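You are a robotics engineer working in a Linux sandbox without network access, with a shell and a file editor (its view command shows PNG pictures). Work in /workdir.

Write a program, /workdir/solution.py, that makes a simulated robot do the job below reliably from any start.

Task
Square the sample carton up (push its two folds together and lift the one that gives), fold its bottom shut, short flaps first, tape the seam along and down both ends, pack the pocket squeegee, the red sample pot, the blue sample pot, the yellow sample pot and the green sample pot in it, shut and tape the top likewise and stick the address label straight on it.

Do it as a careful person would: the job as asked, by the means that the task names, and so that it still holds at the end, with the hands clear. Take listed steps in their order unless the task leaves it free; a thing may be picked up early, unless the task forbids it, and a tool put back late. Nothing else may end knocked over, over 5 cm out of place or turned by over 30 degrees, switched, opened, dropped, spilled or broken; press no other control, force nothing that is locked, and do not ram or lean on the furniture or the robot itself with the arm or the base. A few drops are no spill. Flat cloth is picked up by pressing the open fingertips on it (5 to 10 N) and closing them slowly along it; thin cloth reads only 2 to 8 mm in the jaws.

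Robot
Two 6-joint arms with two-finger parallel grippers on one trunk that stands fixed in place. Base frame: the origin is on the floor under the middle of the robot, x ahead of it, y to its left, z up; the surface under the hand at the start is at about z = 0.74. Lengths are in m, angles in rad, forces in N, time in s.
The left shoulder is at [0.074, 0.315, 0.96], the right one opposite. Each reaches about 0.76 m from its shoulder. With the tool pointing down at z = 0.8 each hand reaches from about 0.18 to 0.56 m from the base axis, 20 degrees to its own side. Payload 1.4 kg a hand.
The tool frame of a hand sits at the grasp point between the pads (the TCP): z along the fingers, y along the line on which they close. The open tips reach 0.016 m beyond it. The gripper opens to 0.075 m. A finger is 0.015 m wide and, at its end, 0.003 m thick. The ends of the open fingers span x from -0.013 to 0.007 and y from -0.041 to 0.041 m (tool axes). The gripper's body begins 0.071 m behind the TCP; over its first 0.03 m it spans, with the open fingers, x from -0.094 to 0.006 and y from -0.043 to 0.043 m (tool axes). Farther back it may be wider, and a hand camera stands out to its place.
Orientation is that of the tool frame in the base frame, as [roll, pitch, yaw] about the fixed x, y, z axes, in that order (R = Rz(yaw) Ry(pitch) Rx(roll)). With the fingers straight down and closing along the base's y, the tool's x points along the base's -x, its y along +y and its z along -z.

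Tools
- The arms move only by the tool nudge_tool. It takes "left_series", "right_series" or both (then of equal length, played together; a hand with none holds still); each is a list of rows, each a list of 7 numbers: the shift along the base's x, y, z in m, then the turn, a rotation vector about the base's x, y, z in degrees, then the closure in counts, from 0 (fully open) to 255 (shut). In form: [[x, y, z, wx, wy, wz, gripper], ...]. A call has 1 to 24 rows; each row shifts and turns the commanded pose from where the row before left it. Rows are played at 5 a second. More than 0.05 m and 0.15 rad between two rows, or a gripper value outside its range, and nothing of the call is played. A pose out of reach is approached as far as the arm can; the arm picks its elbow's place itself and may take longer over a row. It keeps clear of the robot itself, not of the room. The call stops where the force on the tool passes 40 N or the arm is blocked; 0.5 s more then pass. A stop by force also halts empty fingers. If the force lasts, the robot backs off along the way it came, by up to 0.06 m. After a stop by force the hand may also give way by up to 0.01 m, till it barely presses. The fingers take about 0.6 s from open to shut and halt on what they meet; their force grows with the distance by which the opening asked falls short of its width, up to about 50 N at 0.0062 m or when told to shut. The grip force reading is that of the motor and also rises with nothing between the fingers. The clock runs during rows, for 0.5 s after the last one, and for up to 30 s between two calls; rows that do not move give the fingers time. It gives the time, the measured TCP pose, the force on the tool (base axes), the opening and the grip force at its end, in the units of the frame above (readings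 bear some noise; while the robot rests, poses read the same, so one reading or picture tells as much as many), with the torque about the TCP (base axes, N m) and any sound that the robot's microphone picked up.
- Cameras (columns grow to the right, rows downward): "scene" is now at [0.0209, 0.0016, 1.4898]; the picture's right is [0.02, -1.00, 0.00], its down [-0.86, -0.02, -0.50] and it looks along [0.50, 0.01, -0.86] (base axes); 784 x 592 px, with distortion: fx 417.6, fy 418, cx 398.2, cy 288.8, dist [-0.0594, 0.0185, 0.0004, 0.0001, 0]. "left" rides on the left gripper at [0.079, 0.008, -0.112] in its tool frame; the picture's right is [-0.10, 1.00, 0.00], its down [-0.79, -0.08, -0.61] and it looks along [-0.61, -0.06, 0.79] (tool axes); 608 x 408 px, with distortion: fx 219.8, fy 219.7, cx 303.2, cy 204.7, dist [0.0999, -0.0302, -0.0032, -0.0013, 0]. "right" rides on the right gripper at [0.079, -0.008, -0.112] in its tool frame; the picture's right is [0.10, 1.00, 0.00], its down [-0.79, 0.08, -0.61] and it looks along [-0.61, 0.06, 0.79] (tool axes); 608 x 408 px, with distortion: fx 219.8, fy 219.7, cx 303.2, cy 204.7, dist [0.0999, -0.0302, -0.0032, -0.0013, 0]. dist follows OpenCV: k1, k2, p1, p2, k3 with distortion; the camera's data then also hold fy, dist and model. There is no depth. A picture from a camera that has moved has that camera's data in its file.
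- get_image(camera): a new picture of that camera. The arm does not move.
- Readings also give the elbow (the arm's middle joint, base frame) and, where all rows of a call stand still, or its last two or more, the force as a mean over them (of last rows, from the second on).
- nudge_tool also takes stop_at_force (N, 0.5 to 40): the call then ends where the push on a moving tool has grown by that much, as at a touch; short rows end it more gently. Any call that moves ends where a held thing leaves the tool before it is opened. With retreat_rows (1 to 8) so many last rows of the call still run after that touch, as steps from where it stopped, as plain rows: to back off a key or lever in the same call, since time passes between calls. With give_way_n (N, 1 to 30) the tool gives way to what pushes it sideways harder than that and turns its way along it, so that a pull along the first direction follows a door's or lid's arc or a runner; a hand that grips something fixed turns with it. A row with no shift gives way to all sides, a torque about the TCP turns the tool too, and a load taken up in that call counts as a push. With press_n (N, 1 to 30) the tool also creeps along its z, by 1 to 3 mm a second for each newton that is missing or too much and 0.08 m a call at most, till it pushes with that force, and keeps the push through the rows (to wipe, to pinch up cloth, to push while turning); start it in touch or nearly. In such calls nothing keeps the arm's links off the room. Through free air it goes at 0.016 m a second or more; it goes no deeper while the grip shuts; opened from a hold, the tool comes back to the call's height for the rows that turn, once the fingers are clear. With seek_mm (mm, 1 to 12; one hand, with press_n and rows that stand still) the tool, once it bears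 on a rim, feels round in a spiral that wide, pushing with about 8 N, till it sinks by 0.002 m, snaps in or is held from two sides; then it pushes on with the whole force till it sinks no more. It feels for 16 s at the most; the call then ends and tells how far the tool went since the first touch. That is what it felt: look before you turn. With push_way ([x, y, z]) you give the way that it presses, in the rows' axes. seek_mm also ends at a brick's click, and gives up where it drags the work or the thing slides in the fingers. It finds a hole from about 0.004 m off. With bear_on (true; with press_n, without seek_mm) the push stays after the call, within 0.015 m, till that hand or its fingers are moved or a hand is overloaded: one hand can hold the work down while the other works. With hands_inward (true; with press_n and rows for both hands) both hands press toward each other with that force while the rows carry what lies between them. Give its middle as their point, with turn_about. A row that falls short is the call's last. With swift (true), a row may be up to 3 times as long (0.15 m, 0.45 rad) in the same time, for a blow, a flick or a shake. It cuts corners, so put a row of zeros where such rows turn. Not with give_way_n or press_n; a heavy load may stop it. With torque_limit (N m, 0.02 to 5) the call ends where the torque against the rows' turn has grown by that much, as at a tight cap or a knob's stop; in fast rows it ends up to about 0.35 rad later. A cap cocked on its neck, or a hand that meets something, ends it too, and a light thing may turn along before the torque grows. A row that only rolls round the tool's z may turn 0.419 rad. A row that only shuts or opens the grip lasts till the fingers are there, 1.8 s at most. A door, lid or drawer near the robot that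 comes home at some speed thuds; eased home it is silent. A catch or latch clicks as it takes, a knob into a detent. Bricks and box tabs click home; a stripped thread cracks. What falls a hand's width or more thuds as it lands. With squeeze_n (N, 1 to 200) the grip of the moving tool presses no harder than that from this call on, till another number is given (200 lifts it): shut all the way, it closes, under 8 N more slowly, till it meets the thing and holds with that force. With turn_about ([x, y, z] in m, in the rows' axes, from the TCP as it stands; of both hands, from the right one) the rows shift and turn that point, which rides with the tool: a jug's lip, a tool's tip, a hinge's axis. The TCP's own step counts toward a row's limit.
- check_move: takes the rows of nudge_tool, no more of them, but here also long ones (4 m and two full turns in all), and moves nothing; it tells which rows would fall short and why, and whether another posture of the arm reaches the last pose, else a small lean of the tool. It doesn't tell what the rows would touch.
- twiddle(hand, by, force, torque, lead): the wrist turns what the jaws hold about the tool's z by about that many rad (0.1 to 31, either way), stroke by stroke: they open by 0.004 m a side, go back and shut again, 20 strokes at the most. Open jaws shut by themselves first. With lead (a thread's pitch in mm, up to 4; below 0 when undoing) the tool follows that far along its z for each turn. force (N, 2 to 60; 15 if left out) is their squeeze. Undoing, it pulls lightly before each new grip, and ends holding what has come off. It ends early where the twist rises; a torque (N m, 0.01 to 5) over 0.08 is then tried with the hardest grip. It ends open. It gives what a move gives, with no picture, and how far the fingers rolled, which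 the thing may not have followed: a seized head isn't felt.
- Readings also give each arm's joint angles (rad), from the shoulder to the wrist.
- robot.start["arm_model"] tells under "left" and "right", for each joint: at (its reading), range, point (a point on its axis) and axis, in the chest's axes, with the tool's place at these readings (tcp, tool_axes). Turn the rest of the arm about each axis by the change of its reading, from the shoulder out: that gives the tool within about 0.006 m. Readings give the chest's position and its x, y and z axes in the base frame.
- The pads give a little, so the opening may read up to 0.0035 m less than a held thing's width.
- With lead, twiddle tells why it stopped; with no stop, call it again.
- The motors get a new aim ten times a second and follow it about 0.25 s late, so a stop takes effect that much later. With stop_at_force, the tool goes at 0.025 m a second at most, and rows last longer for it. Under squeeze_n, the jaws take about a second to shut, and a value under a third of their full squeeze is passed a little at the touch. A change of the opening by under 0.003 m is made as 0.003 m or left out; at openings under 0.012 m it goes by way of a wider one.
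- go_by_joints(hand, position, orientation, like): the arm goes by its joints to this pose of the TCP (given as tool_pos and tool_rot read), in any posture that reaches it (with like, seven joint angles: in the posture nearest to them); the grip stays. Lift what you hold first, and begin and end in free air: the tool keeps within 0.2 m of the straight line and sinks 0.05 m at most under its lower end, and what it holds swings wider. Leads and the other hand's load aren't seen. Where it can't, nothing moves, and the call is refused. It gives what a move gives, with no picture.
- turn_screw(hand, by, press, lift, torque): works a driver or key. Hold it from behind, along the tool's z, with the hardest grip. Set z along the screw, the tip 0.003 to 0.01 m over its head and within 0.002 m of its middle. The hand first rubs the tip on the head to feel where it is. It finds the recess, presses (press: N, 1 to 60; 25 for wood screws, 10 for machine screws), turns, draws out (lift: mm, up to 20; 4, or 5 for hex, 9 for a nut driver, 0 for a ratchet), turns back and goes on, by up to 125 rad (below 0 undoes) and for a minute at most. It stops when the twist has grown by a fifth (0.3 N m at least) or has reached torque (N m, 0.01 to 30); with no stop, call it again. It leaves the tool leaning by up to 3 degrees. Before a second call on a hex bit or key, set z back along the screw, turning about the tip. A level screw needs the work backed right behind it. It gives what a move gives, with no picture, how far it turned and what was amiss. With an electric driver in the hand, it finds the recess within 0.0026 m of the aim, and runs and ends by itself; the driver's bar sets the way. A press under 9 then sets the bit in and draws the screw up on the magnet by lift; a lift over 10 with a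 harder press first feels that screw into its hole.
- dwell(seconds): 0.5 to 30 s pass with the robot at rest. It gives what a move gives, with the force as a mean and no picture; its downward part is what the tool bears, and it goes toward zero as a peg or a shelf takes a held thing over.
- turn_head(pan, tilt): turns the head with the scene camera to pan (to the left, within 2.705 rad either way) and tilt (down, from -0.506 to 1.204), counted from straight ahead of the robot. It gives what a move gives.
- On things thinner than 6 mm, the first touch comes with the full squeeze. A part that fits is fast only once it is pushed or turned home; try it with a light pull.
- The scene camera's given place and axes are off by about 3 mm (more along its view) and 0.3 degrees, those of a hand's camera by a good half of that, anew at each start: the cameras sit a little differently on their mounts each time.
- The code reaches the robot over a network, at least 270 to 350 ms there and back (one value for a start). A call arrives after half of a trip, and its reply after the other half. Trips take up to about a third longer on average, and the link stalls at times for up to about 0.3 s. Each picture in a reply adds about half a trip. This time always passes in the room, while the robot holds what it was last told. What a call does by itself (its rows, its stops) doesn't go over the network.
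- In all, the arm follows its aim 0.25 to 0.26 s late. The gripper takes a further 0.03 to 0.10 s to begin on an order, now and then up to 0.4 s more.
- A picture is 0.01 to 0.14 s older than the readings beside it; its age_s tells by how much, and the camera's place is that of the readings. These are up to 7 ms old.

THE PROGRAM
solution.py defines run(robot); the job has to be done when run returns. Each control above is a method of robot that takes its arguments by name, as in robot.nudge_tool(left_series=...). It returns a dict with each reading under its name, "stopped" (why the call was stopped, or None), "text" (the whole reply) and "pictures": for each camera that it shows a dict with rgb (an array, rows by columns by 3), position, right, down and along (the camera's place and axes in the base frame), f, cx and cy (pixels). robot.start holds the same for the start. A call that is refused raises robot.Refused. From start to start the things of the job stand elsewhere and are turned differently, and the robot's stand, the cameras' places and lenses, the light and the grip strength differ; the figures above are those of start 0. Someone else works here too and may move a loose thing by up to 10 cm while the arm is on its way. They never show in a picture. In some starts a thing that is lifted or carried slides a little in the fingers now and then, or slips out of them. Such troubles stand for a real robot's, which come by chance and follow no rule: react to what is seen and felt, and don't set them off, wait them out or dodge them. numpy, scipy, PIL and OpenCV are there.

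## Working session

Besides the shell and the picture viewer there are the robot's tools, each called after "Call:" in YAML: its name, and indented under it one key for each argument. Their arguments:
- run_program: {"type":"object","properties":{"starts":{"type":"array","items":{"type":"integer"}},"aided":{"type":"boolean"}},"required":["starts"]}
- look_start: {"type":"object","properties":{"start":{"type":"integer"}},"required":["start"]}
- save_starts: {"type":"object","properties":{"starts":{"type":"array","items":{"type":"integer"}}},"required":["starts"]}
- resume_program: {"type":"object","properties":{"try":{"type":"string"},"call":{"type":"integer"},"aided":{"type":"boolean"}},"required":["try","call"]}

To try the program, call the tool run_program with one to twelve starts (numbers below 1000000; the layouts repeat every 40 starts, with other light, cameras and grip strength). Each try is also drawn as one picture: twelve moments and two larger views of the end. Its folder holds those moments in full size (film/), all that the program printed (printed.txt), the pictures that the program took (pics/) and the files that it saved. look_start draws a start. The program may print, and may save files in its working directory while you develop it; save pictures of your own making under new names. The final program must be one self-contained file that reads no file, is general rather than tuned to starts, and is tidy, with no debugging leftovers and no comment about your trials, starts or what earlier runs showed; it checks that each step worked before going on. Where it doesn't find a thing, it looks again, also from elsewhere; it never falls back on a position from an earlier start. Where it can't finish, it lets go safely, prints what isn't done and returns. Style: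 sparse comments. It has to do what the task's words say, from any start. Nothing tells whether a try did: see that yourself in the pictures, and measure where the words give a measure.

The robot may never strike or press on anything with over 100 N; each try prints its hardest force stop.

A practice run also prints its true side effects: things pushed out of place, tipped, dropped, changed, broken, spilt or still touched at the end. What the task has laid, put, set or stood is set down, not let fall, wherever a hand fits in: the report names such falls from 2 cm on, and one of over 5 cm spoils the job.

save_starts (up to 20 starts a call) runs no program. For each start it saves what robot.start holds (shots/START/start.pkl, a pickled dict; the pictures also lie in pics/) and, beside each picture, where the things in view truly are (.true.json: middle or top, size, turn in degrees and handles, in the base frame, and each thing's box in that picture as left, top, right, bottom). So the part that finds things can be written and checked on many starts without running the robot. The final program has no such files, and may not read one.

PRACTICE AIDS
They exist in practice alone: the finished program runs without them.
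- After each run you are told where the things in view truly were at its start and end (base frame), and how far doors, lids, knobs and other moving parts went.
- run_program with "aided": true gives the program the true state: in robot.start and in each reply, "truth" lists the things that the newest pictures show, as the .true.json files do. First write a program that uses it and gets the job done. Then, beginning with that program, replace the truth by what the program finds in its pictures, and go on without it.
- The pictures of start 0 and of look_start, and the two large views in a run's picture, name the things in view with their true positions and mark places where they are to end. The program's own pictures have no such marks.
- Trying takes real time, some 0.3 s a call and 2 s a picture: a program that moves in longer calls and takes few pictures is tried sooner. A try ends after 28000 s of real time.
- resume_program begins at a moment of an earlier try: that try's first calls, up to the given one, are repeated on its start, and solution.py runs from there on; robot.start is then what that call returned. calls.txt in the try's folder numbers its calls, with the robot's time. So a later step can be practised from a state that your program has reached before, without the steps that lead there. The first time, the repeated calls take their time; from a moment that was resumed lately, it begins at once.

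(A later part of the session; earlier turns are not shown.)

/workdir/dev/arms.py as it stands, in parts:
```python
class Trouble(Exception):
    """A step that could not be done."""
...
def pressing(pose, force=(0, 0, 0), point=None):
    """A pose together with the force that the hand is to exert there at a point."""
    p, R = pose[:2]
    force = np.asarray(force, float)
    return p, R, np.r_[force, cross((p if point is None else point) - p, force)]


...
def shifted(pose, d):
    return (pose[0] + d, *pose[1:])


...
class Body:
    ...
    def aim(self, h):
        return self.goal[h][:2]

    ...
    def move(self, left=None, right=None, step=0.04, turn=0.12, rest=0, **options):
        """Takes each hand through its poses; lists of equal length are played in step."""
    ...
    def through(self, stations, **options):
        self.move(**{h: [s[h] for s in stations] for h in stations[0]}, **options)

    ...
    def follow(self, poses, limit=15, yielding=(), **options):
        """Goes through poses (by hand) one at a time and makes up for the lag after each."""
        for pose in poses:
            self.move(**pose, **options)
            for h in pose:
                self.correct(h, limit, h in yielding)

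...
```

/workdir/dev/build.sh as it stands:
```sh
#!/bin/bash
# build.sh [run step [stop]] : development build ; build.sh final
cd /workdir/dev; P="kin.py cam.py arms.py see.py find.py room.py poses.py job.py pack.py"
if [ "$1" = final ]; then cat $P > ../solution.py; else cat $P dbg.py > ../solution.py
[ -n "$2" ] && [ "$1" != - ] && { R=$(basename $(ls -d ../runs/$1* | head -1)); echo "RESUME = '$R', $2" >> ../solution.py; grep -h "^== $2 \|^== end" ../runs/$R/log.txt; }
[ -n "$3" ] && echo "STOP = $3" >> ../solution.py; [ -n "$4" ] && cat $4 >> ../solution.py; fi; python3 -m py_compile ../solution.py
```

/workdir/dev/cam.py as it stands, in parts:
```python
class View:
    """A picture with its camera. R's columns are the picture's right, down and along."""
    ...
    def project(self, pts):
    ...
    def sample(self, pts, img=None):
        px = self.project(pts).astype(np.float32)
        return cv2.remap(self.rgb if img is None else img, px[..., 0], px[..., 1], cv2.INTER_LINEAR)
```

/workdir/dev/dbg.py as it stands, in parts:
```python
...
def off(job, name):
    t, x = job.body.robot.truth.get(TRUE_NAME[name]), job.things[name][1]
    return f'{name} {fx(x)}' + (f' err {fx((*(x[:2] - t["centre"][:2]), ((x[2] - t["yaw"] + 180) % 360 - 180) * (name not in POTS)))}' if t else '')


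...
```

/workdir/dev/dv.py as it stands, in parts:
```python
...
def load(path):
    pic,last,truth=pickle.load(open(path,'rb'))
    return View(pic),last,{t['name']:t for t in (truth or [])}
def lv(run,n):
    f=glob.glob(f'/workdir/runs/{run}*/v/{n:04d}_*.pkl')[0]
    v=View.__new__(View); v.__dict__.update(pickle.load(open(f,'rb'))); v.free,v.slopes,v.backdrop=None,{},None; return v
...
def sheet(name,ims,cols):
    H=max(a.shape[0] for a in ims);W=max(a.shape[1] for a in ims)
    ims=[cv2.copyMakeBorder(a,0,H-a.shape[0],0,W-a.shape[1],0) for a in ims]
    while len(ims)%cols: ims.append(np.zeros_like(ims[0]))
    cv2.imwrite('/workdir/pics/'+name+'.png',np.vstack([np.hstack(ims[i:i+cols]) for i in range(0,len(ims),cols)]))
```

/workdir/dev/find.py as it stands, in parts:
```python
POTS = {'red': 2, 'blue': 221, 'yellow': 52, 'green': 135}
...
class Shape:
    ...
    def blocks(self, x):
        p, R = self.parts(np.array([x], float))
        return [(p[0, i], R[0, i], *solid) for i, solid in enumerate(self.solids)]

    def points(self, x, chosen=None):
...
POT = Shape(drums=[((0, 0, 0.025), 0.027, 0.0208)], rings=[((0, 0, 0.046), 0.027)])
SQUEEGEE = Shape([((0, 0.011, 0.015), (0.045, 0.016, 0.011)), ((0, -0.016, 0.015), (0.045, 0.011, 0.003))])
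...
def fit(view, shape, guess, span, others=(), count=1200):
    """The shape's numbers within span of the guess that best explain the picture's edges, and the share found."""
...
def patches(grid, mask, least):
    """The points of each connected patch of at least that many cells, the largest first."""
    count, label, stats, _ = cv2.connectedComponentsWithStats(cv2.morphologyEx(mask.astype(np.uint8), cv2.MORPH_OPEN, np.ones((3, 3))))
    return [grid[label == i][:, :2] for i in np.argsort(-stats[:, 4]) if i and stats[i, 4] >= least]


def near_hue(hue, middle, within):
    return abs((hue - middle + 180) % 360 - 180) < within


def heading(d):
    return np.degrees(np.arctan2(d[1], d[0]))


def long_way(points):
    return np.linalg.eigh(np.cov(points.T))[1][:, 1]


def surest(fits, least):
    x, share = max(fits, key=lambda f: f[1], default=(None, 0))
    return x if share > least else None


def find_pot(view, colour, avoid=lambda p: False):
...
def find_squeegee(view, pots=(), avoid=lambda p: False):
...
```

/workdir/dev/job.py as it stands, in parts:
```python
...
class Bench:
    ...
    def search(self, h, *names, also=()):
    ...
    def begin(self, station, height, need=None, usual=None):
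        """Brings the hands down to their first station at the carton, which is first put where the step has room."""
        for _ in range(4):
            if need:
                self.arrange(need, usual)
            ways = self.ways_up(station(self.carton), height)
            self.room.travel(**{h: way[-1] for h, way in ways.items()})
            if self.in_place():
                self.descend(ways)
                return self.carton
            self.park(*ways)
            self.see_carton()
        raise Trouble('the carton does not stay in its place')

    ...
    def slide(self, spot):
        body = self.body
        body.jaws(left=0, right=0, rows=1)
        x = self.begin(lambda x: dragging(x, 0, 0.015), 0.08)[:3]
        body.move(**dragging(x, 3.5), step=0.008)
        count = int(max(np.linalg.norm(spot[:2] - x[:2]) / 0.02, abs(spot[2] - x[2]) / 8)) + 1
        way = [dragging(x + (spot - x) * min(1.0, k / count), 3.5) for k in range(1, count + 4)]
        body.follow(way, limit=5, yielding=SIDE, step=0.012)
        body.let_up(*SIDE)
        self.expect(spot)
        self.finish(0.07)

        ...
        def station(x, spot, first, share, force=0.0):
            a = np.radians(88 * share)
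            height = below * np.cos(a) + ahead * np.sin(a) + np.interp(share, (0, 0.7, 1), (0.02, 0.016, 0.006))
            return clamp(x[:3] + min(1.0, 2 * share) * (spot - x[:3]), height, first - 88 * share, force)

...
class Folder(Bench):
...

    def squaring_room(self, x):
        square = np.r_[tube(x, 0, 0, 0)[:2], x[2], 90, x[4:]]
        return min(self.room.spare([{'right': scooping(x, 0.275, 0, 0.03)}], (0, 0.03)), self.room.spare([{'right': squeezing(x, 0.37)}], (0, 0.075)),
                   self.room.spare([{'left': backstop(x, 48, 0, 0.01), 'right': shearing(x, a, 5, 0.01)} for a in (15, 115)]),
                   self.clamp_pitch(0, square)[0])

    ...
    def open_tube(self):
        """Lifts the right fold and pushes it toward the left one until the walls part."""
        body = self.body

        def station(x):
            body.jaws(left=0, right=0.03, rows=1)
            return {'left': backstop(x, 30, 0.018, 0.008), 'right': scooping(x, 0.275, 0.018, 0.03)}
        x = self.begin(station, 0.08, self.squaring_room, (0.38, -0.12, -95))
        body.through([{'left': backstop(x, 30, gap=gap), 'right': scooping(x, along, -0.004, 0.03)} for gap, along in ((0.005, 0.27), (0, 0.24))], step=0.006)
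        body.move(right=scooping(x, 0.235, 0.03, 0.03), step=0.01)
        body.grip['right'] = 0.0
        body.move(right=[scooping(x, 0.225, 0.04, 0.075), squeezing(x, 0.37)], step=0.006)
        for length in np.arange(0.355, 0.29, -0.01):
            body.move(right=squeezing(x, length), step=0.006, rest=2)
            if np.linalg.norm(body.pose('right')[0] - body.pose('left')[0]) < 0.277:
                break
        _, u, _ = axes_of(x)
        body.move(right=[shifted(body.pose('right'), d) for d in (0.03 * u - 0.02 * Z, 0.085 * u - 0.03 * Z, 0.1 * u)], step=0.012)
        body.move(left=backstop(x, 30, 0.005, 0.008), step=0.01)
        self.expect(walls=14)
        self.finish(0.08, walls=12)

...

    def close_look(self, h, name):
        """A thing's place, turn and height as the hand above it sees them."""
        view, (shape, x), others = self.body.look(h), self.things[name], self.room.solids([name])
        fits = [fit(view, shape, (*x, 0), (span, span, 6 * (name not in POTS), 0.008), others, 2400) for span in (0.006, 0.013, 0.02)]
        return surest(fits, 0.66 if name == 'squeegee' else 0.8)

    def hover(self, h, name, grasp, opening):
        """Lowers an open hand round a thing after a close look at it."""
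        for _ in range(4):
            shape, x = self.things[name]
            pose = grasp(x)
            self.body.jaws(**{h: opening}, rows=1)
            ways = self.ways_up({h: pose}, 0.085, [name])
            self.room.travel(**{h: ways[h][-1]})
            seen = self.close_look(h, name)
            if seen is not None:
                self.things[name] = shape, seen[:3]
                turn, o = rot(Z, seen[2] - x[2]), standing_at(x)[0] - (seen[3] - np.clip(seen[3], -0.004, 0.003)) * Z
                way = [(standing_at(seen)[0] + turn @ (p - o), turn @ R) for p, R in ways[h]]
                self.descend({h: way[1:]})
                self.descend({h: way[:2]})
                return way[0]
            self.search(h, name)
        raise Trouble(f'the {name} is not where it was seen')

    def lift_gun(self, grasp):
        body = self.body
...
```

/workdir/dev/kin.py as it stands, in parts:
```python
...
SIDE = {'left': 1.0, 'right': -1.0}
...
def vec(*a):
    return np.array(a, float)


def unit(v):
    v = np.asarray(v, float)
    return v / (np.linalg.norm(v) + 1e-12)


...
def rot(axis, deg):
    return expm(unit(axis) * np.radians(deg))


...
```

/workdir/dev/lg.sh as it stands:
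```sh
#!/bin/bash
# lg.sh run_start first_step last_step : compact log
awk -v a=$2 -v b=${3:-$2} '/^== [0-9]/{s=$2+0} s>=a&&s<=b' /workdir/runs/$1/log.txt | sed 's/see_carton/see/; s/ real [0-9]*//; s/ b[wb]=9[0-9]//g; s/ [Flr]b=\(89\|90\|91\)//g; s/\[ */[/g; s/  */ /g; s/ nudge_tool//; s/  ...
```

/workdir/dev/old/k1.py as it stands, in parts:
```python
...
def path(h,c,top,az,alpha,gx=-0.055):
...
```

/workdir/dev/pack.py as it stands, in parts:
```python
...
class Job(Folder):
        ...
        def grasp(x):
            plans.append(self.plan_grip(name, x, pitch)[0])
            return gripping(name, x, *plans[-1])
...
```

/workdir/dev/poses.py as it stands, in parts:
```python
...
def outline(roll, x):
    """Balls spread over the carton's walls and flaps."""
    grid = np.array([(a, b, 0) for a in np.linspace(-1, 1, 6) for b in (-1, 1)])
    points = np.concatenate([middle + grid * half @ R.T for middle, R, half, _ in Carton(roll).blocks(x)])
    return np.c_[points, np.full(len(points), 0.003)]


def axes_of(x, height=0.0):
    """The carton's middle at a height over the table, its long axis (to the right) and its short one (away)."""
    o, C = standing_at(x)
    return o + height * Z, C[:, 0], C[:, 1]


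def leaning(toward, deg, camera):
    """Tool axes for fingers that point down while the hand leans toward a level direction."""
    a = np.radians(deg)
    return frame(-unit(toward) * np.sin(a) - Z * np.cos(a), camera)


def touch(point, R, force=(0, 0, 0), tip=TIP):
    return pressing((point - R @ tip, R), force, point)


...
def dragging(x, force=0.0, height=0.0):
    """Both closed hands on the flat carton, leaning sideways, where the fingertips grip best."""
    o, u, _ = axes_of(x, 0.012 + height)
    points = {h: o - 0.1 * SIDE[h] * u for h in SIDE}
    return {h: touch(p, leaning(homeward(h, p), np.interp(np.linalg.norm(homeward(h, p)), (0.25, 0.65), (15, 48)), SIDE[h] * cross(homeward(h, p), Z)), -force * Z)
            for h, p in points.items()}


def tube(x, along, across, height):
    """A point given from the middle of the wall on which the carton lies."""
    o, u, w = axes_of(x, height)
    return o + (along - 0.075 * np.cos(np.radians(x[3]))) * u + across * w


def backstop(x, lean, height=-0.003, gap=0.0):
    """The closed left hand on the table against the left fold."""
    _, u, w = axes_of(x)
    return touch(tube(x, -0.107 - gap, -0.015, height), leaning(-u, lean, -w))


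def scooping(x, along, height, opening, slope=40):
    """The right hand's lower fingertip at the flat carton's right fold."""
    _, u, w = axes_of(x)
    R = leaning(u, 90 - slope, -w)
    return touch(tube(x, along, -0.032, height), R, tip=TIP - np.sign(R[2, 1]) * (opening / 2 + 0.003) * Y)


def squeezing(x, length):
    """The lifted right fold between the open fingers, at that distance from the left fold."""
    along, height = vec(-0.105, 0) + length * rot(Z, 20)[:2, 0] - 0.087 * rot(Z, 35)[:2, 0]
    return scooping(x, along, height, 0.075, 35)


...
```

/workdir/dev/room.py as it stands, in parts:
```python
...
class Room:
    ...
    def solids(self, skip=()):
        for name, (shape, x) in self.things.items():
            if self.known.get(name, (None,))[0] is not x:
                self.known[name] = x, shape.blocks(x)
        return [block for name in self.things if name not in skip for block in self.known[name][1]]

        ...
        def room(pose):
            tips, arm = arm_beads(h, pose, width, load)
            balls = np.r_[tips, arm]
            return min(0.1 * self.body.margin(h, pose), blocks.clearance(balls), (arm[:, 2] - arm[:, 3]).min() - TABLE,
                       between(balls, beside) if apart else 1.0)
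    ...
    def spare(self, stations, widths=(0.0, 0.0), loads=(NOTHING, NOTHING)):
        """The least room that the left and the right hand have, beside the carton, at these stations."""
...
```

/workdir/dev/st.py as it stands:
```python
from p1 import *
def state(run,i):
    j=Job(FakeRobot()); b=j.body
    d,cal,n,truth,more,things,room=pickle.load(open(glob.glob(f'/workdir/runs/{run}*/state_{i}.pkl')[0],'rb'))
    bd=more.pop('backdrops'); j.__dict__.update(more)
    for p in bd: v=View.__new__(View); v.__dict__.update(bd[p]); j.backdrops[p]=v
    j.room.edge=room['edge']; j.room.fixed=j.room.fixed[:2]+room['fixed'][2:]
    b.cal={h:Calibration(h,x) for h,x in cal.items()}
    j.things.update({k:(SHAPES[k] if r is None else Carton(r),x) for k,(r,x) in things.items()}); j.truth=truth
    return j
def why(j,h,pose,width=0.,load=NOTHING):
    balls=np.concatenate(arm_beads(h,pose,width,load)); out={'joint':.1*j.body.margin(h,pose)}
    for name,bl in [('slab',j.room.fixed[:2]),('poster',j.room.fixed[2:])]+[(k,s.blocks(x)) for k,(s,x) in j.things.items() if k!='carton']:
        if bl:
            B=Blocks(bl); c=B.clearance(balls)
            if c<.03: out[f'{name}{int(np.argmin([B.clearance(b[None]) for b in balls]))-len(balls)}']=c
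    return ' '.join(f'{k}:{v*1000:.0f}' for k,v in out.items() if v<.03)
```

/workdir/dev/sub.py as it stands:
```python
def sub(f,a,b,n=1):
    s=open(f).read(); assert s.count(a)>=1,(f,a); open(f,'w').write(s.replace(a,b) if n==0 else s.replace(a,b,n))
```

```bash
cd /workdir/dev; cat find.py
```

```text
POTS = {'red': 2, 'blue': 221, 'yellow': 52, 'green': 135}
HALF_L, HALF_W, FLAP = 0.107, 0.0765, 0.075
MIDDLE = {0: 0.0785, 90: 0.126, 180: 0.0785, 270: 0.0528}


def turns(axis, deg):
    return Rotation.from_rotvec(np.radians(np.reshape(deg, (-1, 1))) * axis).as_matrix()


def box_edges(half, least=0.02):
    steps, edges = np.linspace(-0.85, 0.85, 6), []
    for k in np.flatnonzero(2 * vec(*half) > least):
        for a, b in ((-1, -1), (-1, 1), (1, -1), (1, 1)):
            edges.append(np.roll(np.c_[steps, np.full(6, a), np.full(6, b)], k, axis=1) * half)
    return np.array(edges)


def ring_edges(radius):
    a = np.linspace(0, 2 * PI, 48, endpoint=False).reshape(8, 6)
    return radius * np.stack([np.cos(a), np.sin(a), 0 * a], -1)


class Shape:
    """Boxes, upright drums and level rings that stand on the table at x, y and a turn in degrees; a fourth number raises them."""

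    def __init__(self, boxes=(), drums=(), rings=()):
        self.centres = np.array([part[0] for part in (*boxes, *drums, *rings)], float)
        self.solids = [(vec(*half), 0.0) for _, half in boxes] + [(vec(r, r, h), r) for _, r, h in drums]
        self.edges = [box_edges(half) for _, half in boxes] + [np.zeros((0, 6, 3))] * len(drums) + [ring_edges(r) for _, r in rings]

    def local(self, x):
        return np.broadcast_to(self.centres, (len(x), *self.centres.shape)), np.broadcast_to(np.eye(3), (len(x), len(self.centres), 3, 3))

    def varied(self, x, changes):
        return x + changes

    def parts(self, x):
        (p, R), turn = self.local(x), turns(Z, x[:, 2])
        return np.c_[x[:, :2], TABLE + x[:, -1] * (x.shape[1] == 4)][:, None] + p @ turn.transpose(0, 2, 1), turn[:, None] @ R

    def blocks(self, x):
        p, R = self.parts(np.array([x], float))
        return [(p[0, i], R[0, i], *solid) for i, solid in enumerate(self.solids)]

    def points(self, x, chosen=None):
        p, R = self.parts(x)
        local = np.concatenate(self.edges)
        part = np.concatenate([np.full(len(e), i) for i, e in enumerate(self.edges)])
        if chosen is not None:
            local, part = local[chosen], part[chosen]
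        return p[:, part, None] + local @ R[:, part].transpose(0, 1, 3, 2)


class Carton(Shape):
    """The carton rolled forward by 0 (top flaps away), 90 (bottom up), 180 or 270 degrees (top up).
    After x, y and turn come the angle of its walls and the folds of the near, right, far and left flap at its open end."""

    def __init__(self, roll):
        self.roll = roll
        self.solids = [(vec(*half), 0.0) for w, h, f in 2 * [(0.105, 0.0505, 0.1005), (0.075, 0.0465, 0.071)]
                       for half in ((w, h, 0.002), (f, FLAP / 2, 0.002), (f, FLAP / 2, 0.002))]
        self.edges = [box_edges(half) for half, _ in self.solids]

    def varied(self, x, changes):
        """The upper wall of the lying tube, which shows best, stays put while the others lean."""
        y = x + changes
        if not self.roll:
            y[:, :2] += 0.075 * (np.cos(np.radians(x[..., 3])) - np.cos(np.radians(y[:, 3])))[:, None] * turns(Z, y[:, 2])[:, :2, 0]
        return y

    def local(self, x):
        n, shear = len(x), x[:, 3]
        p, R, corner = [], [], np.zeros((n, 3))
        for i in range(4):
            wall = turns(-Y, i // 2 * 180 + i % 2 * shear)
            w, h, _ = self.solids[3 * i][0]
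            middle = corner + wall @ vec(w, 0, -0.0017)
            corner = corner + wall @ vec(2 * w, 0, 0)
            p.append(middle), R.append(wall)
            for end in (-1, 1):
                shut = end == -1 and self.roll > 90
                fold = np.full(n, 90.0) if shut else x[:, 4 + (i if self.roll < 270 else (2 - i) % 4)] * ((end == -1) == (self.roll <= 90))
                flap = wall @ turns(X, end * fold)
                p.append(middle + wall @ vec(0, end * h, 0) + flap @ vec(0, end * FLAP / 2, 0)), R.append(flap)
        p, R = np.stack(p, 1), np.stack(R, 1)
        p = p - p[:, ::3].mean(1, keepdims=True)
        roll = rot(-X, self.roll)
        height = MIDDLE[self.roll] if self.roll else 0.0037 + 0.075 * np.sin(np.radians(shear))[:, None, None]
        return p @ roll.T + height * Z, roll @ R


MOUTH = Carton(0)
MOUTH.edges = [e[(e[:, :, 1] < -0.036).all(1) & (i % 3 == 1)] for i, e in enumerate(MOUTH.edges)]
POT = Shape(drums=[((0, 0, 0.025), 0.027, 0.0208)], rings=[((0, 0, 0.046), 0.027)])
SQUEEGEE = Shape([((0, 0.011, 0.015), (0.045, 0.016, 0.011)), ((0, -0.016, 0.015), (0.045, 0.011, 0.003))])
TRAY = Shape([((0, 0, 0.011), (0.085, 0.125, 0.001))])
FEEDER = Shape([((0, 0.026, 0.037), (0.06, 0.059, 0.037)), ((0, 0, 0.075), (0.038, 0.057, 0.0003))])
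GUN = Shape([((-0.092, -0.017, 0.027), (0.062, 0.012, 0.014))], [((0.036, 0.009, 0.027), 0.053, 0.0265), ((0.128, -0.04, 0.027), 0.026, 0.0265)],
            [((0.036, 0.009, 0.055), 0.037), ((0.036, 0.009, 0.054), 0.053)])


def in_sight(view, points, blocks):
    seen = (points - view.p) @ view.R[:, 2] > 0.03
    for centre, R, half, rounding in blocks:
        start, d = (points - centre) @ R, (view.p - points) @ R + 1e-9
        t = np.stack([(s * np.maximum(half - 0.0004 - vec(0.2, 0.2, 0) * rounding, 1e-4) - start) / d for s in (-1, 1)])
        seen &= (t.min(0).max(-1) > t.max(0).min(-1)) | (t.max(0).min(-1) < 0)
    return seen


def slopes(view, blur):
    """Gradients of the colours, relative to the brightness around; none on the robot or where the backdrop has the same."""
    if view.free is None:
        view.free = 1 - robot_mask(view).astype(np.float32)
    if blur not in view.slopes:
        picture = view.rgb.astype(np.float32)
        scale = blur * view.free / (cv2.GaussianBlur(picture.mean(2), (0, 0), 3 * blur + 2) + 20)
        smooth = cv2.GaussianBlur(picture, (0, 0), blur)
        found = [g * scale[..., None] for g in np.gradient(smooth, axis=(1, 0))]
        if view.backdrop:
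            middle = vec(0.5, -0.1, TABLE)
            shift = np.c_[np.eye(2), view.project(middle) - view.backdrop.project(middle)]
            fresh = [g - cv2.warpAffine(old, shift, (view.w, view.h)) for g, old in zip(found, slopes(view.backdrop, blur))]
            before, after = (cv2.GaussianBlur((gx * gx + gy * gy).sum(2), (0, 0), blur)[..., None] for gx, gy in (found, fresh))
            found = [np.where(after < before, new, g) for g, new in zip(found, fresh)]
        view.slopes[blur] = found
    return view.slopes[blur]


def backdrop(view, flat):
    """The picture with the flat carton blanked out."""
    view.free = 1 - robot_mask(view).astype(np.float32)
    hull = cv2.convexHull(view.project(Carton(0).points(flat[None]).reshape(-1, 3)).astype(np.int32))
    cv2.polylines(view.free, [hull], True, 0, 15)
    cv2.fillConvexPoly(view.free, hull, 0)
    view.slopes = {}
    return view


def edge_strength(view, points, seen, blur):
    px = view.project(points).astype(np.float32)
    t = np.gradient(px, axis=-2)
    t *= seen[..., None] / (np.linalg.norm(t, axis=-1, keepdims=True) + 1e-6)
    flat = px.reshape(len(px), -1, 2)
    gx, gy = (cv2.remap(g, flat, None, cv2.INTER_LINEAR).reshape(*px.shape[:-1], 3) for g in slopes(view, blur))
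    return np.linalg.norm((gx * t[..., 1:] - gy * t[..., :1]).sum(-2), axis=-1) / np.maximum(seen.sum(-1), 1)


def fit(view, shape, guess, span, others=(), count=1200):
    """The shape's numbers within span of the guess that best explain the picture's edges, and the share found."""
    rng, best, span = np.random.default_rng(0), vec(*guess), vec(*span)
    x = shape.varied(best, span * rng.uniform(-1, 1, (count, len(span))))
    spread = span * 1.5 / count ** (1 / max(3, np.count_nonzero(span)))
    for _ in range(9):
        points = shape.points(best[None])[0]
        seen = in_sight(view, points, shape.blocks(best) + list(others))
        chosen = seen.sum(1) > 2
        if not chosen.any():
            return best, 0.0
        px = view.project(points[chosen])
        pixels = np.linalg.norm(view.project(shape.points(best[None] + spread * (np.arange(len(span)) < 3), chosen)[0]) - px, axis=-1).mean()
        blur = min((0.8, 1.3, 2.0, 3.0, 4.5), key=lambda b: abs(b - 0.6 * pixels))
        weight = seen[chosen].mean(1) * np.sqrt(np.linalg.norm(px[:, 0] - px[:, -1], axis=1))
        strength = np.concatenate([edge_strength(view, shape.points(part, chosen), seen[chosen], blur) for part in np.array_split(x, len(x) // 1200 + 1)])
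        order = np.argsort(-(np.log1p(strength / 0.05) @ weight))
        best, found = x[order[0]], np.tanh(strength[order[0]] / 0.05)
        changed = (rng.random((400, len(span))) < 0.7) & (np.arange(400) % 20 > 0)[:, None]
        x = shape.varied(np.repeat(x[order[:20]], 20, axis=0), spread * rng.normal(size=changed.shape) * changed)
        spread = spread * 0.68
    free = view.sample(shape.points(best[None], chosen)[0], view.free).mean(1)
    return best, float(found @ weight / max(free @ weight, 0.5 * weight.sum()))


def edge_pixels(view, shape, x, others):
    points, lines = shape.points(x[None])[0], np.zeros((view.h, view.w), np.uint8)
    for px, seen in zip(np.round(8 * view.project(points)).astype(np.int32), in_sight(view, points, shape.blocks(x) + others)):
        if seen.sum() > 1:
            cv2.polylines(lines, [px[seen]], False, 1, 2, shift=3)
    return lines > 0


def ridges(view):
    """The pixels of a picture's thin edges, how clear they are, and twice the angle of their normals."""
    gx, gy = slopes(view, 0.8)
    size, tensor = np.sqrt((gx * gx + gy * gy).sum(2)), ((2 * gx * gy).sum(2), (gx * gx - gy * gy).sum(2))
    thin = cv2.Canny(*((3000 * size * f(np.arctan2(*tensor) / 2)).astype(np.int16) for f in (np.cos, np.sin)), 60, 60, L2gradient=True) > 0
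    twice = np.arctan2(*(cv2.GaussianBlur(t, (0, 0), 1.5)[thin] for t in tensor))
    return np.argwhere(thin)[:, ::-1], np.clip(25 * size[thin] - 0.5, 0, 1), twice


def explained(view, shape, x, others):
    """How much of the picture's edges lies on the shape's, less a share for the length of these."""
    (pixels, weight, twice), points = ridges(view), shape.points(x[None])[0]
    on = np.zeros(len(pixels), bool)
    for px, seen in zip(view.project(points), in_sight(view, points, shape.blocks(x) + others)):
        if seen.sum() > 1:
            a, b = px[seen][[0, -1]]
            angle = np.arctan2(*(b - a)[::-1])
            near = (abs((pixels - (a + b) / 2) @ _rz(angle)[:2, :2]) < (np.linalg.norm(b - a) / 2, 2)).all(1)
            on |= near & (np.cos(twice - 2 * angle) < -0.85)
    return weight[on].sum() - 0.027 * (edge_pixels(view, shape, x, others) * view.free).sum()


def still_there(before, view, shape, x):
    """The share of a shape's edges in an earlier picture that shows again where the robot does not hide it."""
    old, new = np.array(slopes(before, 1.3)), np.array(slopes(view, 1.3))
    lines = edge_pixels(before, shape, x, []) & (view.free > 0)
    return (old * new)[:, lines].sum() / ((old * old)[:, lines].sum() + 1e-9)


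def top_view(view, z, cell=0.002):
    """Points of a level plane, with the hue, saturation and value seen there."""
    grid = np.stack(np.meshgrid(np.arange(0.1, 0.9, cell), np.arange(-0.85, 0.7, cell), [z], indexing='ij'), -1)[:, :, 0]
    slopes(view, 1.3)
    colour = view.sample(grid, cv2.GaussianBlur(view.rgb, (0, 0), 0.8) * view.free[..., None] / 255)
    colour *= ((grid - view.p) @ view.R[:, 2] > 0.45 * np.linalg.norm(grid - view.p, axis=-1))[..., None]
    return (grid, *cv2.split(cv2.cvtColor(colour, cv2.COLOR_RGB2HSV)))


def patches(grid, mask, least):
    """The points of each connected patch of at least that many cells, the largest first."""
    count, label, stats, _ = cv2.connectedComponentsWithStats(cv2.morphologyEx(mask.astype(np.uint8), cv2.MORPH_OPEN, np.ones((3, 3))))
    return [grid[label == i][:, :2] for i in np.argsort(-stats[:, 4]) if i and stats[i, 4] >= least]


def near_hue(hue, middle, within):
    return abs((hue - middle + 180) % 360 - 180) < within


def heading(d):
    return np.degrees(np.arctan2(d[1], d[0]))


def long_way(points):
    return np.linalg.eigh(np.cov(points.T))[1][:, 1]


def surest(fits, least):
    x, share = max(fits, key=lambda f: f[1], default=(None, 0))
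    return x if share > least else None


def find_pot(view, colour, avoid=lambda p: False):
    grid, hue, sat, val = top_view(view, TABLE + 0.046)
    if colour == 'yellow':
        mask = near_hue(hue, 54, 12) & (sat > np.where(val > 0.93, 0.2, 0.42))
    else:
        mask = near_hue(hue, POTS[colour], 12 if colour == 'red' else 24) & (sat > np.where(val > 0.85, 0.13, 0.28))
    mask &= (val > 0.2) & (grid[..., 1] > -0.22)
    lid, fits = mask | (val > 0.96), []
    for patch in patches(grid, mask, 90):
        if np.ptp(patch @ long_way(patch)) < 0.11 and not avoid(patch.mean(0)):
            ahead = unit(patch.mean(0) - view.p[:2])
            for beyond, span in ((0, 0.034), (0.004, 0.008), (0.016, 0.008)):
                x, share = fit(view, POT, (*patch.mean(0) + beyond * ahead, 0), (span, span, 0), count=600)
                away = np.linalg.norm(grid[..., :2] - x[:2], axis=-1)
                fits.append((x, share * lid[away < 0.024].mean() ** 2 * min(1.0, mask[away < 0.045].sum() / 150)))
    return surest(fits, 0.55)


def find_squeegee(view, pots=(), avoid=lambda p: False):
    grid, hue, sat, val = top_view(view, TABLE + 0.018)
    mask = near_hue(hue, 48, 13) & (sat > 0.36) & (val > 0.35) & (grid[..., 1] > -0.22)
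    others, fits = [b for x in pots for b in POT.blocks(x)], []
    for level in (0.36, 0.5, 0.62):
        for patch in patches(grid, mask & (sat > level), 200):
            d = long_way(patch)
            length, width = np.ptp(patch @ d), np.ptp(patch @ vec(-d[1], d[0]))
            if 0.06 < length < 0.11 and width < 0.6 * length and not avoid(patch.mean(0)):
                for s in (-1, 1):
                    x, share = fit(view, SQUEEGEE, (*patch.mean(0) + 0.014 * s * vec(-d[1], d[0]), heading(s * d)), (0.014, 0.014, 9), others, 500)
                    wood, blade = (cv2.cvtColor(view.sample(c + np.linspace(-0.03, 0.03, 7)[None, :, None] * R[:, 0] + half[2] * Z) / np.float32(255), cv2.COLOR_RGB2HSV)[0].mean(0)
                                   for c, R, half, _ in SQUEEGEE.blocks(x))
                    if blade[1] > wood[1] + 0.08 and wood[2] > 0.7 * blade[2] and near_hue(wood[0], 40, 22):
                        fits.append((x, share))
    return surest(fits, 0.5)


def find_label(view):
    grid, hue, sat, val = top_view(view, TABLE + 0.075)
    ground = cv2.morphologyEx(val, cv2.MORPH_OPEN, np.ones((61, 61)))
    mask = cv2.morphologyEx(((sat < 0.2) & (val > 1.7 * ground + 0.1)).astype(np.uint8), cv2.MORPH_CLOSE, np.ones((7, 7)))
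    fits = []
    for patch in patches(grid, mask * (grid[..., 1] < -0.2), 1100):
        middle, size, turn = cv2.minAreaRect(patch.astype(np.float32))
        if 0.055 < min(size) < 0.11 and 0.08 < max(size) < 0.15:
            fits.append(fit(view, FEEDER, (*middle, (turn + 90 * (size[0] > size[1])) % 180 - 180), (0.012, 0.012, 6), count=500))
    return surest(fits, 0.6)


def find_gun(view):
    grid, hue, sat, val = top_view(view, TABLE + 0.04)
    red = patches(grid, near_hue(hue, 2, 12) & (sat > 0.45) & (val > 0.1) & (grid[..., 1] < -0.2), 250)
    fits = []
    for handle in red:
        d = long_way(handle)
        for hub in red:
            way = hub.mean(0) - handle.mean(0)
            if np.ptp(handle @ d) > 0.08 and 0.09 < abs(way @ d) < 0.18 and np.ptp(hub @ long_way(hub)) < 0.095:
                yaw = heading(d * np.sign(way @ d))
                guess = 0.5 * (hub.mean(0) + handle.mean(0)) + (rot(Z, yaw) @ vec(0.028, 0.004, 0))[:2]
                fits.append(fit(view, GUN, (*guess, yaw), (0.025, 0.025, 10)))
    return surest(fits, 0.6)


def find_tray(view, squeegee, pots):
    middle, turn = np.mean([x[:2] for x in (squeegee, *pots)], axis=0), squeegee[2]
    others = [b for x in pots for b in POT.blocks(x)]
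    return surest([fit(view, TRAY, (*middle, turn), (0.035, 0.035, 12), others)], 0.4)


def find_poster(view):
    """The two ends of the poster's foot."""
    grid, hue, sat, val = top_view(view, TABLE + 0.004)
    pale = cv2.morphologyEx(((sat < 0.2) & (val > 0.27)).astype(np.uint8), cv2.MORPH_CLOSE, np.ones((5, 5)))
    found = patches(grid, pale * (grid[..., 0] > 0.45) * (abs(grid[..., 1] + 0.13) < 0.37), 4000)
    if not found:
        return None
    foot = np.array([found[0][found[0][:, 1] == y].min(0) for y in np.unique(found[0][:, 1])])
    lines = [np.polyfit(foot[[i, i + 30], 1], foot[[i, i + 30], 0], 1) for i in range(len(foot) - 30)]
    on = max((abs(np.polyval(l, foot[:, 1]) - foot[:, 0]) < 0.004 for l in lines if abs(l[0]) < 0.6), key=np.sum, default=np.zeros(1))
    if on.sum() < 90:
        return None
    ends = foot[on, 1][[0, -1]]
    return np.c_[np.polyval(np.polyfit(foot[on, 1], foot[on, 0], 1), ends), ends]


def find_table_edge(view):
    """The least x at which the table is seen to be."""
    grid, hue, sat, val = top_view(view, TABLE)
    wood = (near_hue(hue, 30, 14) & (sat > 0.22))[:, abs(grid[0, :, 1]) < 0.35]
    share = wood.sum(1) / np.maximum((val > 0)[:, abs(grid[0, :, 1]) < 0.35].sum(1), 60)
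    return grid[np.argmax(np.convolve(share > 0.55, np.ones(12), 'valid') == 12), 0, 0]


def taped_share(view, a, b, across):
    """How much of a line on the carton differs in colour from the card beside it, without being a dark gap."""
    colours = np.log(cv2.GaussianBlur(view.rgb.astype(np.float32), (0, 0), 0.8) + 10)
    strip, card = (view.sample(np.linspace(a, b, 10)[:, None] + np.outer(offsets, across), colours).mean(1) for offsets in ((-0.012, 0, 0.012), (-0.045, 0.045)))
    d = strip - card
    return np.mean((np.linalg.norm(d, axis=1) > 0.07) & ((d.mean(1) > -0.12) | (d[:, 0] - d[:, 2] > 0.2)))


def paper_share(view, middle, along, across):
    """How much of a rectangle with these half sides shows white paper."""
    steps = np.linspace(-1, 1, 11)
    colour = view.sample(middle + steps[:, None, None] * along + steps[:, None] * across, cv2.dilate(view.rgb, np.ones((3, 3))))
    _, sat, val = cv2.split(cv2.cvtColor(colour / np.float32(255), cv2.COLOR_RGB2HSV))
    return np.mean((sat < 0.2) & (val > 0.45))
```

```bash
cd /workdir/dev; cat dv.py | head -40; ls ../runs/068_start4/v | sed -n 18,32p | tr '\n' ' '; W=120 ./lg.sh 068_start25 12 | head -8;  ls ../runs/068_start25/v | grep left | tail -18 | head -3
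```

```text
import os, pickle, json, sys, glob, time
for _f in ('kin','cam','arms','see','find','room','poses','job','pack'): exec(open(f'/workdir/dev/{_f}.py').read())
np.set_printoptions(precision=4,suppress=True,linewidth=160)
def load(path):
    pic,last,truth=pickle.load(open(path,'rb'))
    return View(pic),last,{t['name']:t for t in (truth or [])}
def lv(run,n):
    f=glob.glob(f'/workdir/runs/{run}*/v/{n:04d}_*.pkl')[0]
    v=View.__new__(View); v.__dict__.update(pickle.load(open(f,'rb'))); v.free,v.slopes,v.backdrop=None,{},None; return v
def start_view(s,cam='scene'):
    d=pickle.load(open(f'/workdir/shots/{s}/start.pkl','rb')); v=View(d['pictures'][cam]); v.name=cam; v.given=v.p,v.R
    v.hands={h:(np.array(d[h+'_tool_pos']),Rotation.from_euler('xyz',d[h+'_tool_rot']).as_matrix(),d[h+'_gripper_width']) for h in SIDE}
    v.truth={t['name']:t for t in json.load(open(f'/workdir/shots/{s}/pics/000_{cam}.true.json'))['things']}
    return v
def ortho(v,o,ex,ey,ur,vr,res=0.0005,grid=0.01,gain=1.0):
    us=np.arange(ur[0],ur[1]-1e-9,res); vs=np.arange(vr[1],vr[0]+1e-9,-res)
    P=o+us[None,:,None]*ex+vs[:,None,None]*ey
    px=v.project(P).astype(np.float32)
    im=cv2.remap(v.rgb,px[...,0],px[...,1],cv2.INTER_CUBIC)[...,::-1]
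    im=(255*(im/255.)**(1/gain)).astype(np.uint8).copy()
    if grid:
        for u in np.arange(np.ceil(ur[0]/grid)*grid,ur[1],grid):
            for w in np.arange(np.ceil(vr[0]/grid)*grid,vr[1],grid):
                c=(int(round((u-ur[0])/res)),int(round((vr[1]-w)/res)))
                big=abs(u/grid/5-round(u/grid/5))<.01 and abs(w/grid/5-round(w/grid/5))<.01
                cv2.circle(im,c,2 if big else 1 if grid/res>25 else 0,(255,255,0),-1)
                if big: cv2.putText(im,f'{u*1000:.0f},{w*1000:.0f}',(c[0]+3,c[1]-3),0,0.33,(255,255,0),1,cv2.LINE_AA)
    return im
def sheet(name,ims,cols):
    H=max(a.shape[0] for a in ims);W=max(a.shape[1] for a in ims)
    ims=[cv2.copyMakeBorder(a,0,H-a.shape[0],0,W-a.shape[1],0) for a in ims]
    while len(ims)%cols: ims.append(np.zeros_like(ims[0]))
    cv2.imwrite('/workdir/pics/'+name+'.png',np.vstack([np.hstack(ims[i:i+cols]) for i in range(0,len(ims),cols)]))
0040_scene.pkl 0042_scene.pkl 0044_scene.pkl 0046_scene.pkl 0048_left.pkl 0050_left.pkl 0052_left.pkl 0056_scene.pkl 0058_scene.pkl 0060_scene.pkl 0062_left.pkl 0064_left.pkl 0066_left.pkl 0068_left.pkl 0071_left.pkl == 12 pack the green pot call 621 t=1421
 arranged [342 -54 -77.1] need 12 stand 31 clamp 28
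 search green [347 211 0.0] err [-2 -0 -0.0]
 grip green [-10. 0. 42.] room 13
 search green [347 211 0.0] err [-2 -0 -0.0]
 grip green [-10. 0. 42.] room 13
 search green [347 211 0.0] err [-2 -0 -0.0]
 grip green [-10. 0. 42.] room 13
0600_left.pkl
0618_left.pkl
0626_left.pkl
```

```bash
cd /workdir/dev; cat > /tmp/a.py <<'EOF'
from st import *
from f2 import draw
v=lv('068_start4',42); px=v.project(vec(.48,.22,.76)).astype(int); a=cv2.resize(v.rgb[px[1]-70:px[1]+70,px[0]-90:px[0]+90,::-1],None,fx=2.5,fy=2.5)
b=cv2.resize(lv('068_start4',50).rgb[::-1,::-1,::-1],(520,349))
w=lv('068_start25',626); x=w.things['green'][1]; im=w.rgb[...,::-1].copy()
j=state('068_start25',12); others=j.room.solids(['green'])
for span in (.006,.013,.02): print(fit(w,POT,(*x,0),(span,span,0,.008),others,2400))
for p in w.project(POT.points(x[None])[0]).reshape(-1,2): cv2.circle(im,tuple(p.astype(int)),1,(255,255,0),-1)
im[w.free<.5]//=2
sheet('b',[a,b,cv2.resize(im[::-1,::-1],(520,349))],3)
for n in (42,44,50):
    v=lv('068_start4',n); x=vec(.517,.255,124)
    print(n,[cv2.cvtColor(v.sample(c + np.linspace(-0.03, 0.03, 7)[None, :, None] * R[:, 0] + half[2] * Z) / np.float32(255), cv2.COLOR_RGB2HSV)[0].mean(0) for c, R, half, _ in SQUEEGEE.blocks(x)], fit(v,SQUEEGEE,x,(.01,.01,5)))
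EOF
./r /tmp/a.py
```

```text
(array([ 0.3498,  0.2097,  0.    , -0.0054]), 0.5888989398185691)
(array([ 0.3499,  0.2097,  0.    , -0.0054]), 0.5889799337074775)
(array([ 0.3498,  0.2098,  0.    , -0.0053]), 0.5890194133446499)
42 [array([60.6592,  0.0466,  0.9978], dtype=float32), array([60.1816,  0.0943,  0.9983], dtype=float32)] (array([  0.5151,   0.2557, 123.315 ]), 0.84621074469146)
44 [array([58.2682,  0.0375,  1.    ], dtype=float32), array([60.252 ,  0.0893,  0.9983], dtype=float32)] (array([  0.5155,   0.2558, 123.3026]), 0.8390407850037439)
50 [array([25.714 ,  0.0017,  0.9994], dtype=float32), array([25.7136,  0.0022,  0.9989], dtype=float32)] (array([  0.5096,   0.2595, 119.186 ]), 0.7933609266242361)
```

View /workdir/pics/b.png

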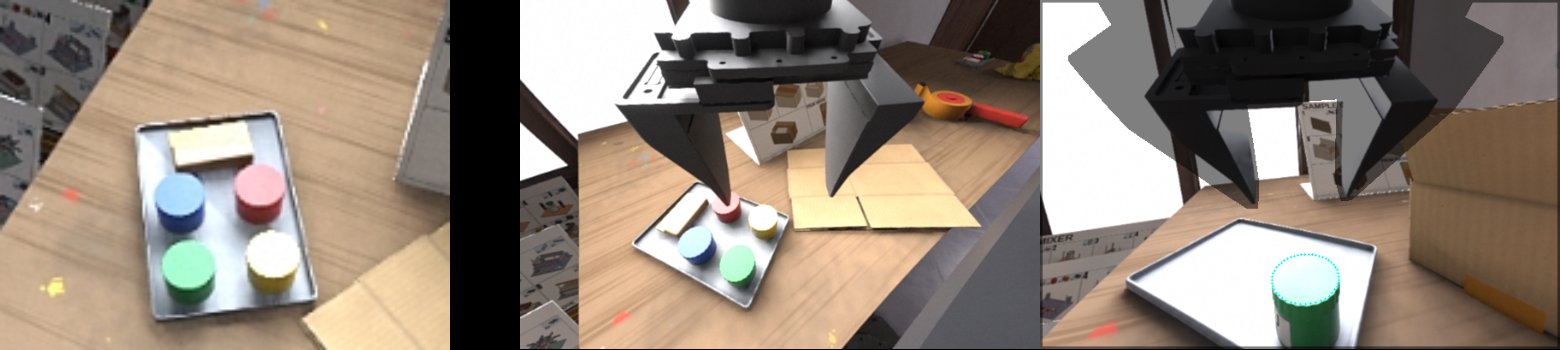

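```bash
cd /workdir/dev; cat > /tmp/e.py <<'EOF'
from sub import sub
sub('poses.py','''def backstop(x, lean, height=-0.003, gap=0.0):
    """The closed left hand on the table against the left fold."""
    _, u, w = axes_of(x)
    return touch(tube(x, -0.107 - gap, -0.015, height), leaning(-u, lean, -w))
''','''def backstop(x, lean, height=-0.003, gap=0.0, force=0.0):
    """The closed left hand on the table against the left fold."""
    _, u, w = axes_of(x)
    return touch(tube(x, -0.107 - gap, -0.015, height), leaning(-u, lean, -w), force * (0.3 * u - 0.45 * Z))
''')
sub('poses.py','''def squeezing(x, length):
    """The lifted right fold between the open fingers, at that distance from the left fold."""
    along, height = vec(-0.105, 0) + length * rot(Z, 20)[:2, 0] - 0.087 * rot(Z, 35)[:2, 0]
    return scooping(x, along, height, 0.075, 35)
''','''def squeezing(x, length, force=0.0):
    """The lifted right fold between the open fingers, at that distance from the left fold."""
    fold = vec(-0.105, 0) + length * rot(Z, 20)[:2, 0]
    point = tube(x, fold[0], 0, fold[1])
    return pressing(scooping(x, *fold - 0.087 * rot(Z, 35)[:2, 0], 0.075, 35), force * unit(tube(x, -0.105, -0.015, 0) - point), point)
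''')
sub('job.py','''        return min(self.room.spare([{'right': scooping(x, 0.275, 0, 0.03)}], (0, 0.03)), self.room''','''        return min(self.scoop_slope(x)[0], self.room''')
sub('job.py','''    def squaring_room(self, x):
''','''    def scoop_slope(self, x):
        """The room for the right hand at the flat carton's fold, and its best slope."""
        return max((min(most, self.room.spare([{'right': scooping(x, 0.268, 0, 0.03, slope)}], (0, 0.03))), slope) for slope, most in ((38, 0.012), (48, 0.007)))

    def squaring_room(self, x):
''')
sub('job.py',''''right': scooping(x, 0.275, 0.018, 0.03)}
        x = self.begin(station, 0.08, self.squaring_room, (0.38, -0.12, -95))
        body.through([{'left': backstop(x, 30, gap=gap), 'right': scooping(x, along, -0.004, 0.03)} for gap, along in ((0.005, 0.27), (0, 0.24))], step=0.006)
        body.move(right=scooping(x, 0.235, 0.03, 0.03), step=0.01)
''',''''right': scooping(x, 0.27, 0.018, 0.03, self.scoop_slope(x)[1])}
        x = self.begin(station, 0.08, self.squaring_room, (0.38, -0.12, -95))
        slope, under = self.scoop_slope(x)[1], ((0.005, 0.266, -0.003), (0, 0.25, -0.003), (0, 0.238, 0.002), (0, 0.235, 0.03))
        body.through([{'left': backstop(x, 30, gap=gap), 'right': scooping(x, along, height, 0.03, slope)} for gap, along, height in under], step=0.006)
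''')
sub('job.py','''        for length in np.arange(0.355, 0.29, -0.01):
            body.move(right=squeezing(x, length), step=0.006, rest=2)
''','''        for force in (6, 11, 16, 20, 24, 27, 30):
            body.move(left=backstop(x, 30, force=force), right=squeezing(x, 0.363 - 0.0003 * force, force), step=0.006, rest=2)
''')
sub('job.py','''        way = [dragging(x + (spot - x) * min(1.0, k / count), 3.5) for k in range(1, count + 4)]
        body.follow(way, limit''','''        off = {h: (body.pose(h)[0] - body.aim(h)[0]) * vec(1, 1, 0) for h in SIDE}
        way = [dragging(x + (spot - x) * min(1.0, k / count), 3.5) for k in range(1, count + 4)]
        body.follow([{h: shifted(station[h], off[h]) for h in SIDE} for station in way], limit''')
sub('job.py','''    def close_look(self, h, name):''','''    def close_look(self, h, name, least):''')
sub('job.py','''        return surest(fits, 0.66 if name == 'squeegee' else 0.8)''','''        return surest(fits, least * (0.83 if name == 'squeegee' else 1))''')
sub('job.py','''        for _ in range(4):
            shape, x = self.things[name]
            pose = grasp(x)''','''        least = 0.8
        for _ in range(4):
            shape, x = self.things[name]
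            pose = grasp(x)''')
sub('job.py','''self.close_look(h, name)''','''self.close_look(h, name, least)''')
sub('job.py','''            self.search(h, name)
        raise Trouble(f'the {name} is not where it was seen')''','''            self.search(h, name)
            if np.linalg.norm((self.things[name][1] - x)[:2]) < 0.008:
                least -= 0.3
        raise Trouble(f'the {name} is not where it was seen')''')
sub('find.py','''    mask = near_hue(hue, 48, 13) & (sat > 0.36) & (val > 0.35) & (grid[..., 1] > -0.22)
    others, fits = [b for x in pots for b in POT.blocks(x)], []
    for level in (0.36, 0.5, 0.62):
        for patch in patches(grid, mask & (sat > level), 200):
            d = long_way(patch)
            length, width = np.ptp(patch @ d), np.ptp(patch @ vec(-d[1], d[0]))
            if 0.06 < length < 0.11 and width < 0.6 * length and not avoid(patch.mean(0)):
                for s in (-1, 1):
                    x, share = fit(view, SQUEEGEE, (*patch.mean(0) + 0.014 * s * vec(-d[1], d[0]), heading(s * d)), (0.014, 0.014, 9), others, 500)
                    wood, blade = (cv2.cvtColor(view.sample(c + np.linspace(-0.03, 0.03, 7)[None, :, None] * R[:, 0] + half[2] * Z) / np.float32(255), cv2.COLOR_RGB2HSV)[0].mean(0)
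                                   for c, R, half, _ in SQUEEGEE.blocks(x))
                    if blade[1] > wood[1] + 0.08 and wood[2] > 0.7 * blade[2] and near_hue(wood[0], 40, 22):
                        fits.append((x, share))
    return surest(fits, 0.5)
''','''    yellow, others = near_hue(hue, 48, 13) & (val > 0.35), [b for x in pots for b in POT.blocks(x)]

    def strips(*masks):
        for patch in (patch for mask in masks for patch in patches(grid, mask & (grid[..., 1] > -0.22), 200)):
            d = long_way(patch)
            length, width = np.ptp(patch @ d), np.ptp(patch @ vec(-d[1], d[0]))
            if 0.06 < length < 0.11 and width < 0.7 * length:
                yield from ((*patch.mean(0) + 0.011 * s * vec(-d[1], d[0]), heading(s * d)) for s in (-1, 1))

    def judged(guess):
        x, share = fit(view, SQUEEGEE, guess, (0.016, 0.016, 9), others, 500)
        tops = (view.sample(c + np.linspace(-0.03, 0.03, 7)[None, :, None] * R[:, 0] + half[2] * Z) for c, R, half, _ in SQUEEGEE.blocks(x))
        wood, blade = (cv2.cvtColor(top / np.float32(255), cv2.COLOR_RGB2HSV)[0].mean(0) for top in tops)
        if blade[1] > wood[1] + 0.08 and wood[2] > 0.7 * blade[2] and near_hue(wood[0], 40, 22) and near_hue(blade[0], 52, 15):
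            return x, share
        return x, (share - 0.24) * (min(wood[2], blade[2]) > 0.93)
    beside_pots = [(*np.mean(pots, 0)[:2] - 0.12 * rot(Z, turn)[:2, 1], turn) for turn in range(0, 360, 12) if pots]
    for guesses in (strips(*(yellow & (sat > level) for level in (0.36, 0.5, 0.62))), strips(yellow & (sat > 0.1) & (val > 0.93), val > 0.97), beside_pots):
        x = surest([judged(guess) for guess in guesses if not avoid(guess[:2])], 0.5)
        if x is not None:
            return x
    return None
''')
sub('find.py','''def find_squeegee(view, pots=(), avoid=lambda p: False):
''','''def find_squeegee(view, pots=(), avoid=lambda p: False):
    """Looks for the yellow blade; where glare bleaches it, for the outline."""
''')
EOF
./r /tmp/e.py; cat > h1.py <<'EOF'
from dv import *
# h1.py glob : finders on the take_stock views of runs
for d in sorted(sum((glob.glob(f'/workdir/runs/{g}*') for g in sys.argv[1:]),[])):
    run=os.path.basename(d); out=''
    fs=[f for f in sorted(glob.glob(d+'/v/*scene.pkl')) if int(os.path.basename(f)[:4])<47]
    for f in fs[:1]+fs[2:3]:
        v=View.__new__(View); v.__dict__.update(pickle.load(open(f,'rb'))); v.free,v.slopes,v.backdrop=None,{},None
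        T=v.truth; pots={c:find_pot(v,c) for c in POTS}; t0=time.time()
        q=find_squeegee(v,[x for x in pots.values() if x is not None]); out+=' |'
        for k,x in [*[(c+' sample pot',x) for c,x in pots.items()],('pocket squeegee',q)]:
            if x is None: out+=f' {k[:3]} MISS'+('' if k in T else '(hid)')
            elif k in T and np.linalg.norm(x[:2]-T[k]['centre'][:2])>.016: out+=f' {k[:3]} off {np.linalg.norm(x[:2]-T[k]["centre"][:2])*1000:.0f}'
        out+=f' {time.time()-t0:.0f}s'*(time.time()-t0>2)
    if out.strip(' |'): print(run,out)
EOF
./r h1.py 067 068; ./build.sh - 0 2
```

```text
068_start4  | poc off 18 | poc off 20
```

```bash
cd /workdir/dev; cat > /tmp/a.py <<'EOF'
from dv import *
ims=[]
for n in (42,44,46,48,50,52):
    v=lv('068_start4',n); pots=[find_pot(v,c) for c in POTS]; q=find_squeegee(v,[x for x in pots if x is not None]); print(n,q, [np.r_[fit(v,SQUEEGEE,g,(.005,.005,4))].round(3) for g in ((.517,.255,124),(.517,.255,-56),(.499,.243,-56))])
    px=v.project(vec(.517,.255,.76)).astype(int)
    if n in (42,50): ims.append(cv2.resize(v.rgb[max(0,px[1]-40):px[1]+40,px[0]-45:px[0]+45,::-1],None,fx=4,fy=4,interpolation=cv2.INTER_CUBIC))
sheet('b',ims,2)
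EOF
./r /tmp/a.py
```

```text
42 [  0.5151   0.2555 123.8185] [array([  0.515,   0.256, 123.388,   0.847]), array([  0.521,   0.258, -55.389,   0.725]), array([  0.503,   0.248, -50.127,   0.955])]
44 [  0.5153   0.2553 123.8326] [array([  0.515,   0.256, 123.33 ,   0.839]), array([  0.521,   0.258, -54.88 ,   0.712]), array([  0.503,   0.249, -49.93 ,   0.941])]
46 [  0.515    0.2557 122.8523] [array([  0.515,   0.256, 122.942,   0.828]), array([  0.521,   0.258, -56.078,   0.688]), array([  0.503,   0.248, -50.661,   0.955])]
48 [ 0.4079  0.1138 29.3768] [array([  0.51 ,   0.256, 122.639,   0.759]), array([  0.517,   0.253, -57.966,   0.662]), array([  0.494,   0.249, -62.326,   0.788])]
50 [  0.5117   0.2556 122.0675] [array([  0.512,   0.256, 121.158,   0.822]), array([  0.518,   0.255, -54.921,   0.675]), array([  0.493,   0.251, -60.007,   0.767])]
52 [  0.5078   0.2561 124.9011] [array([  0.508,   0.255, 125.145,   0.796]), array([  0.517,   0.251, -58.047,   0.717]), array([  0.492,   0.246, -60.413,   0.673])]
```

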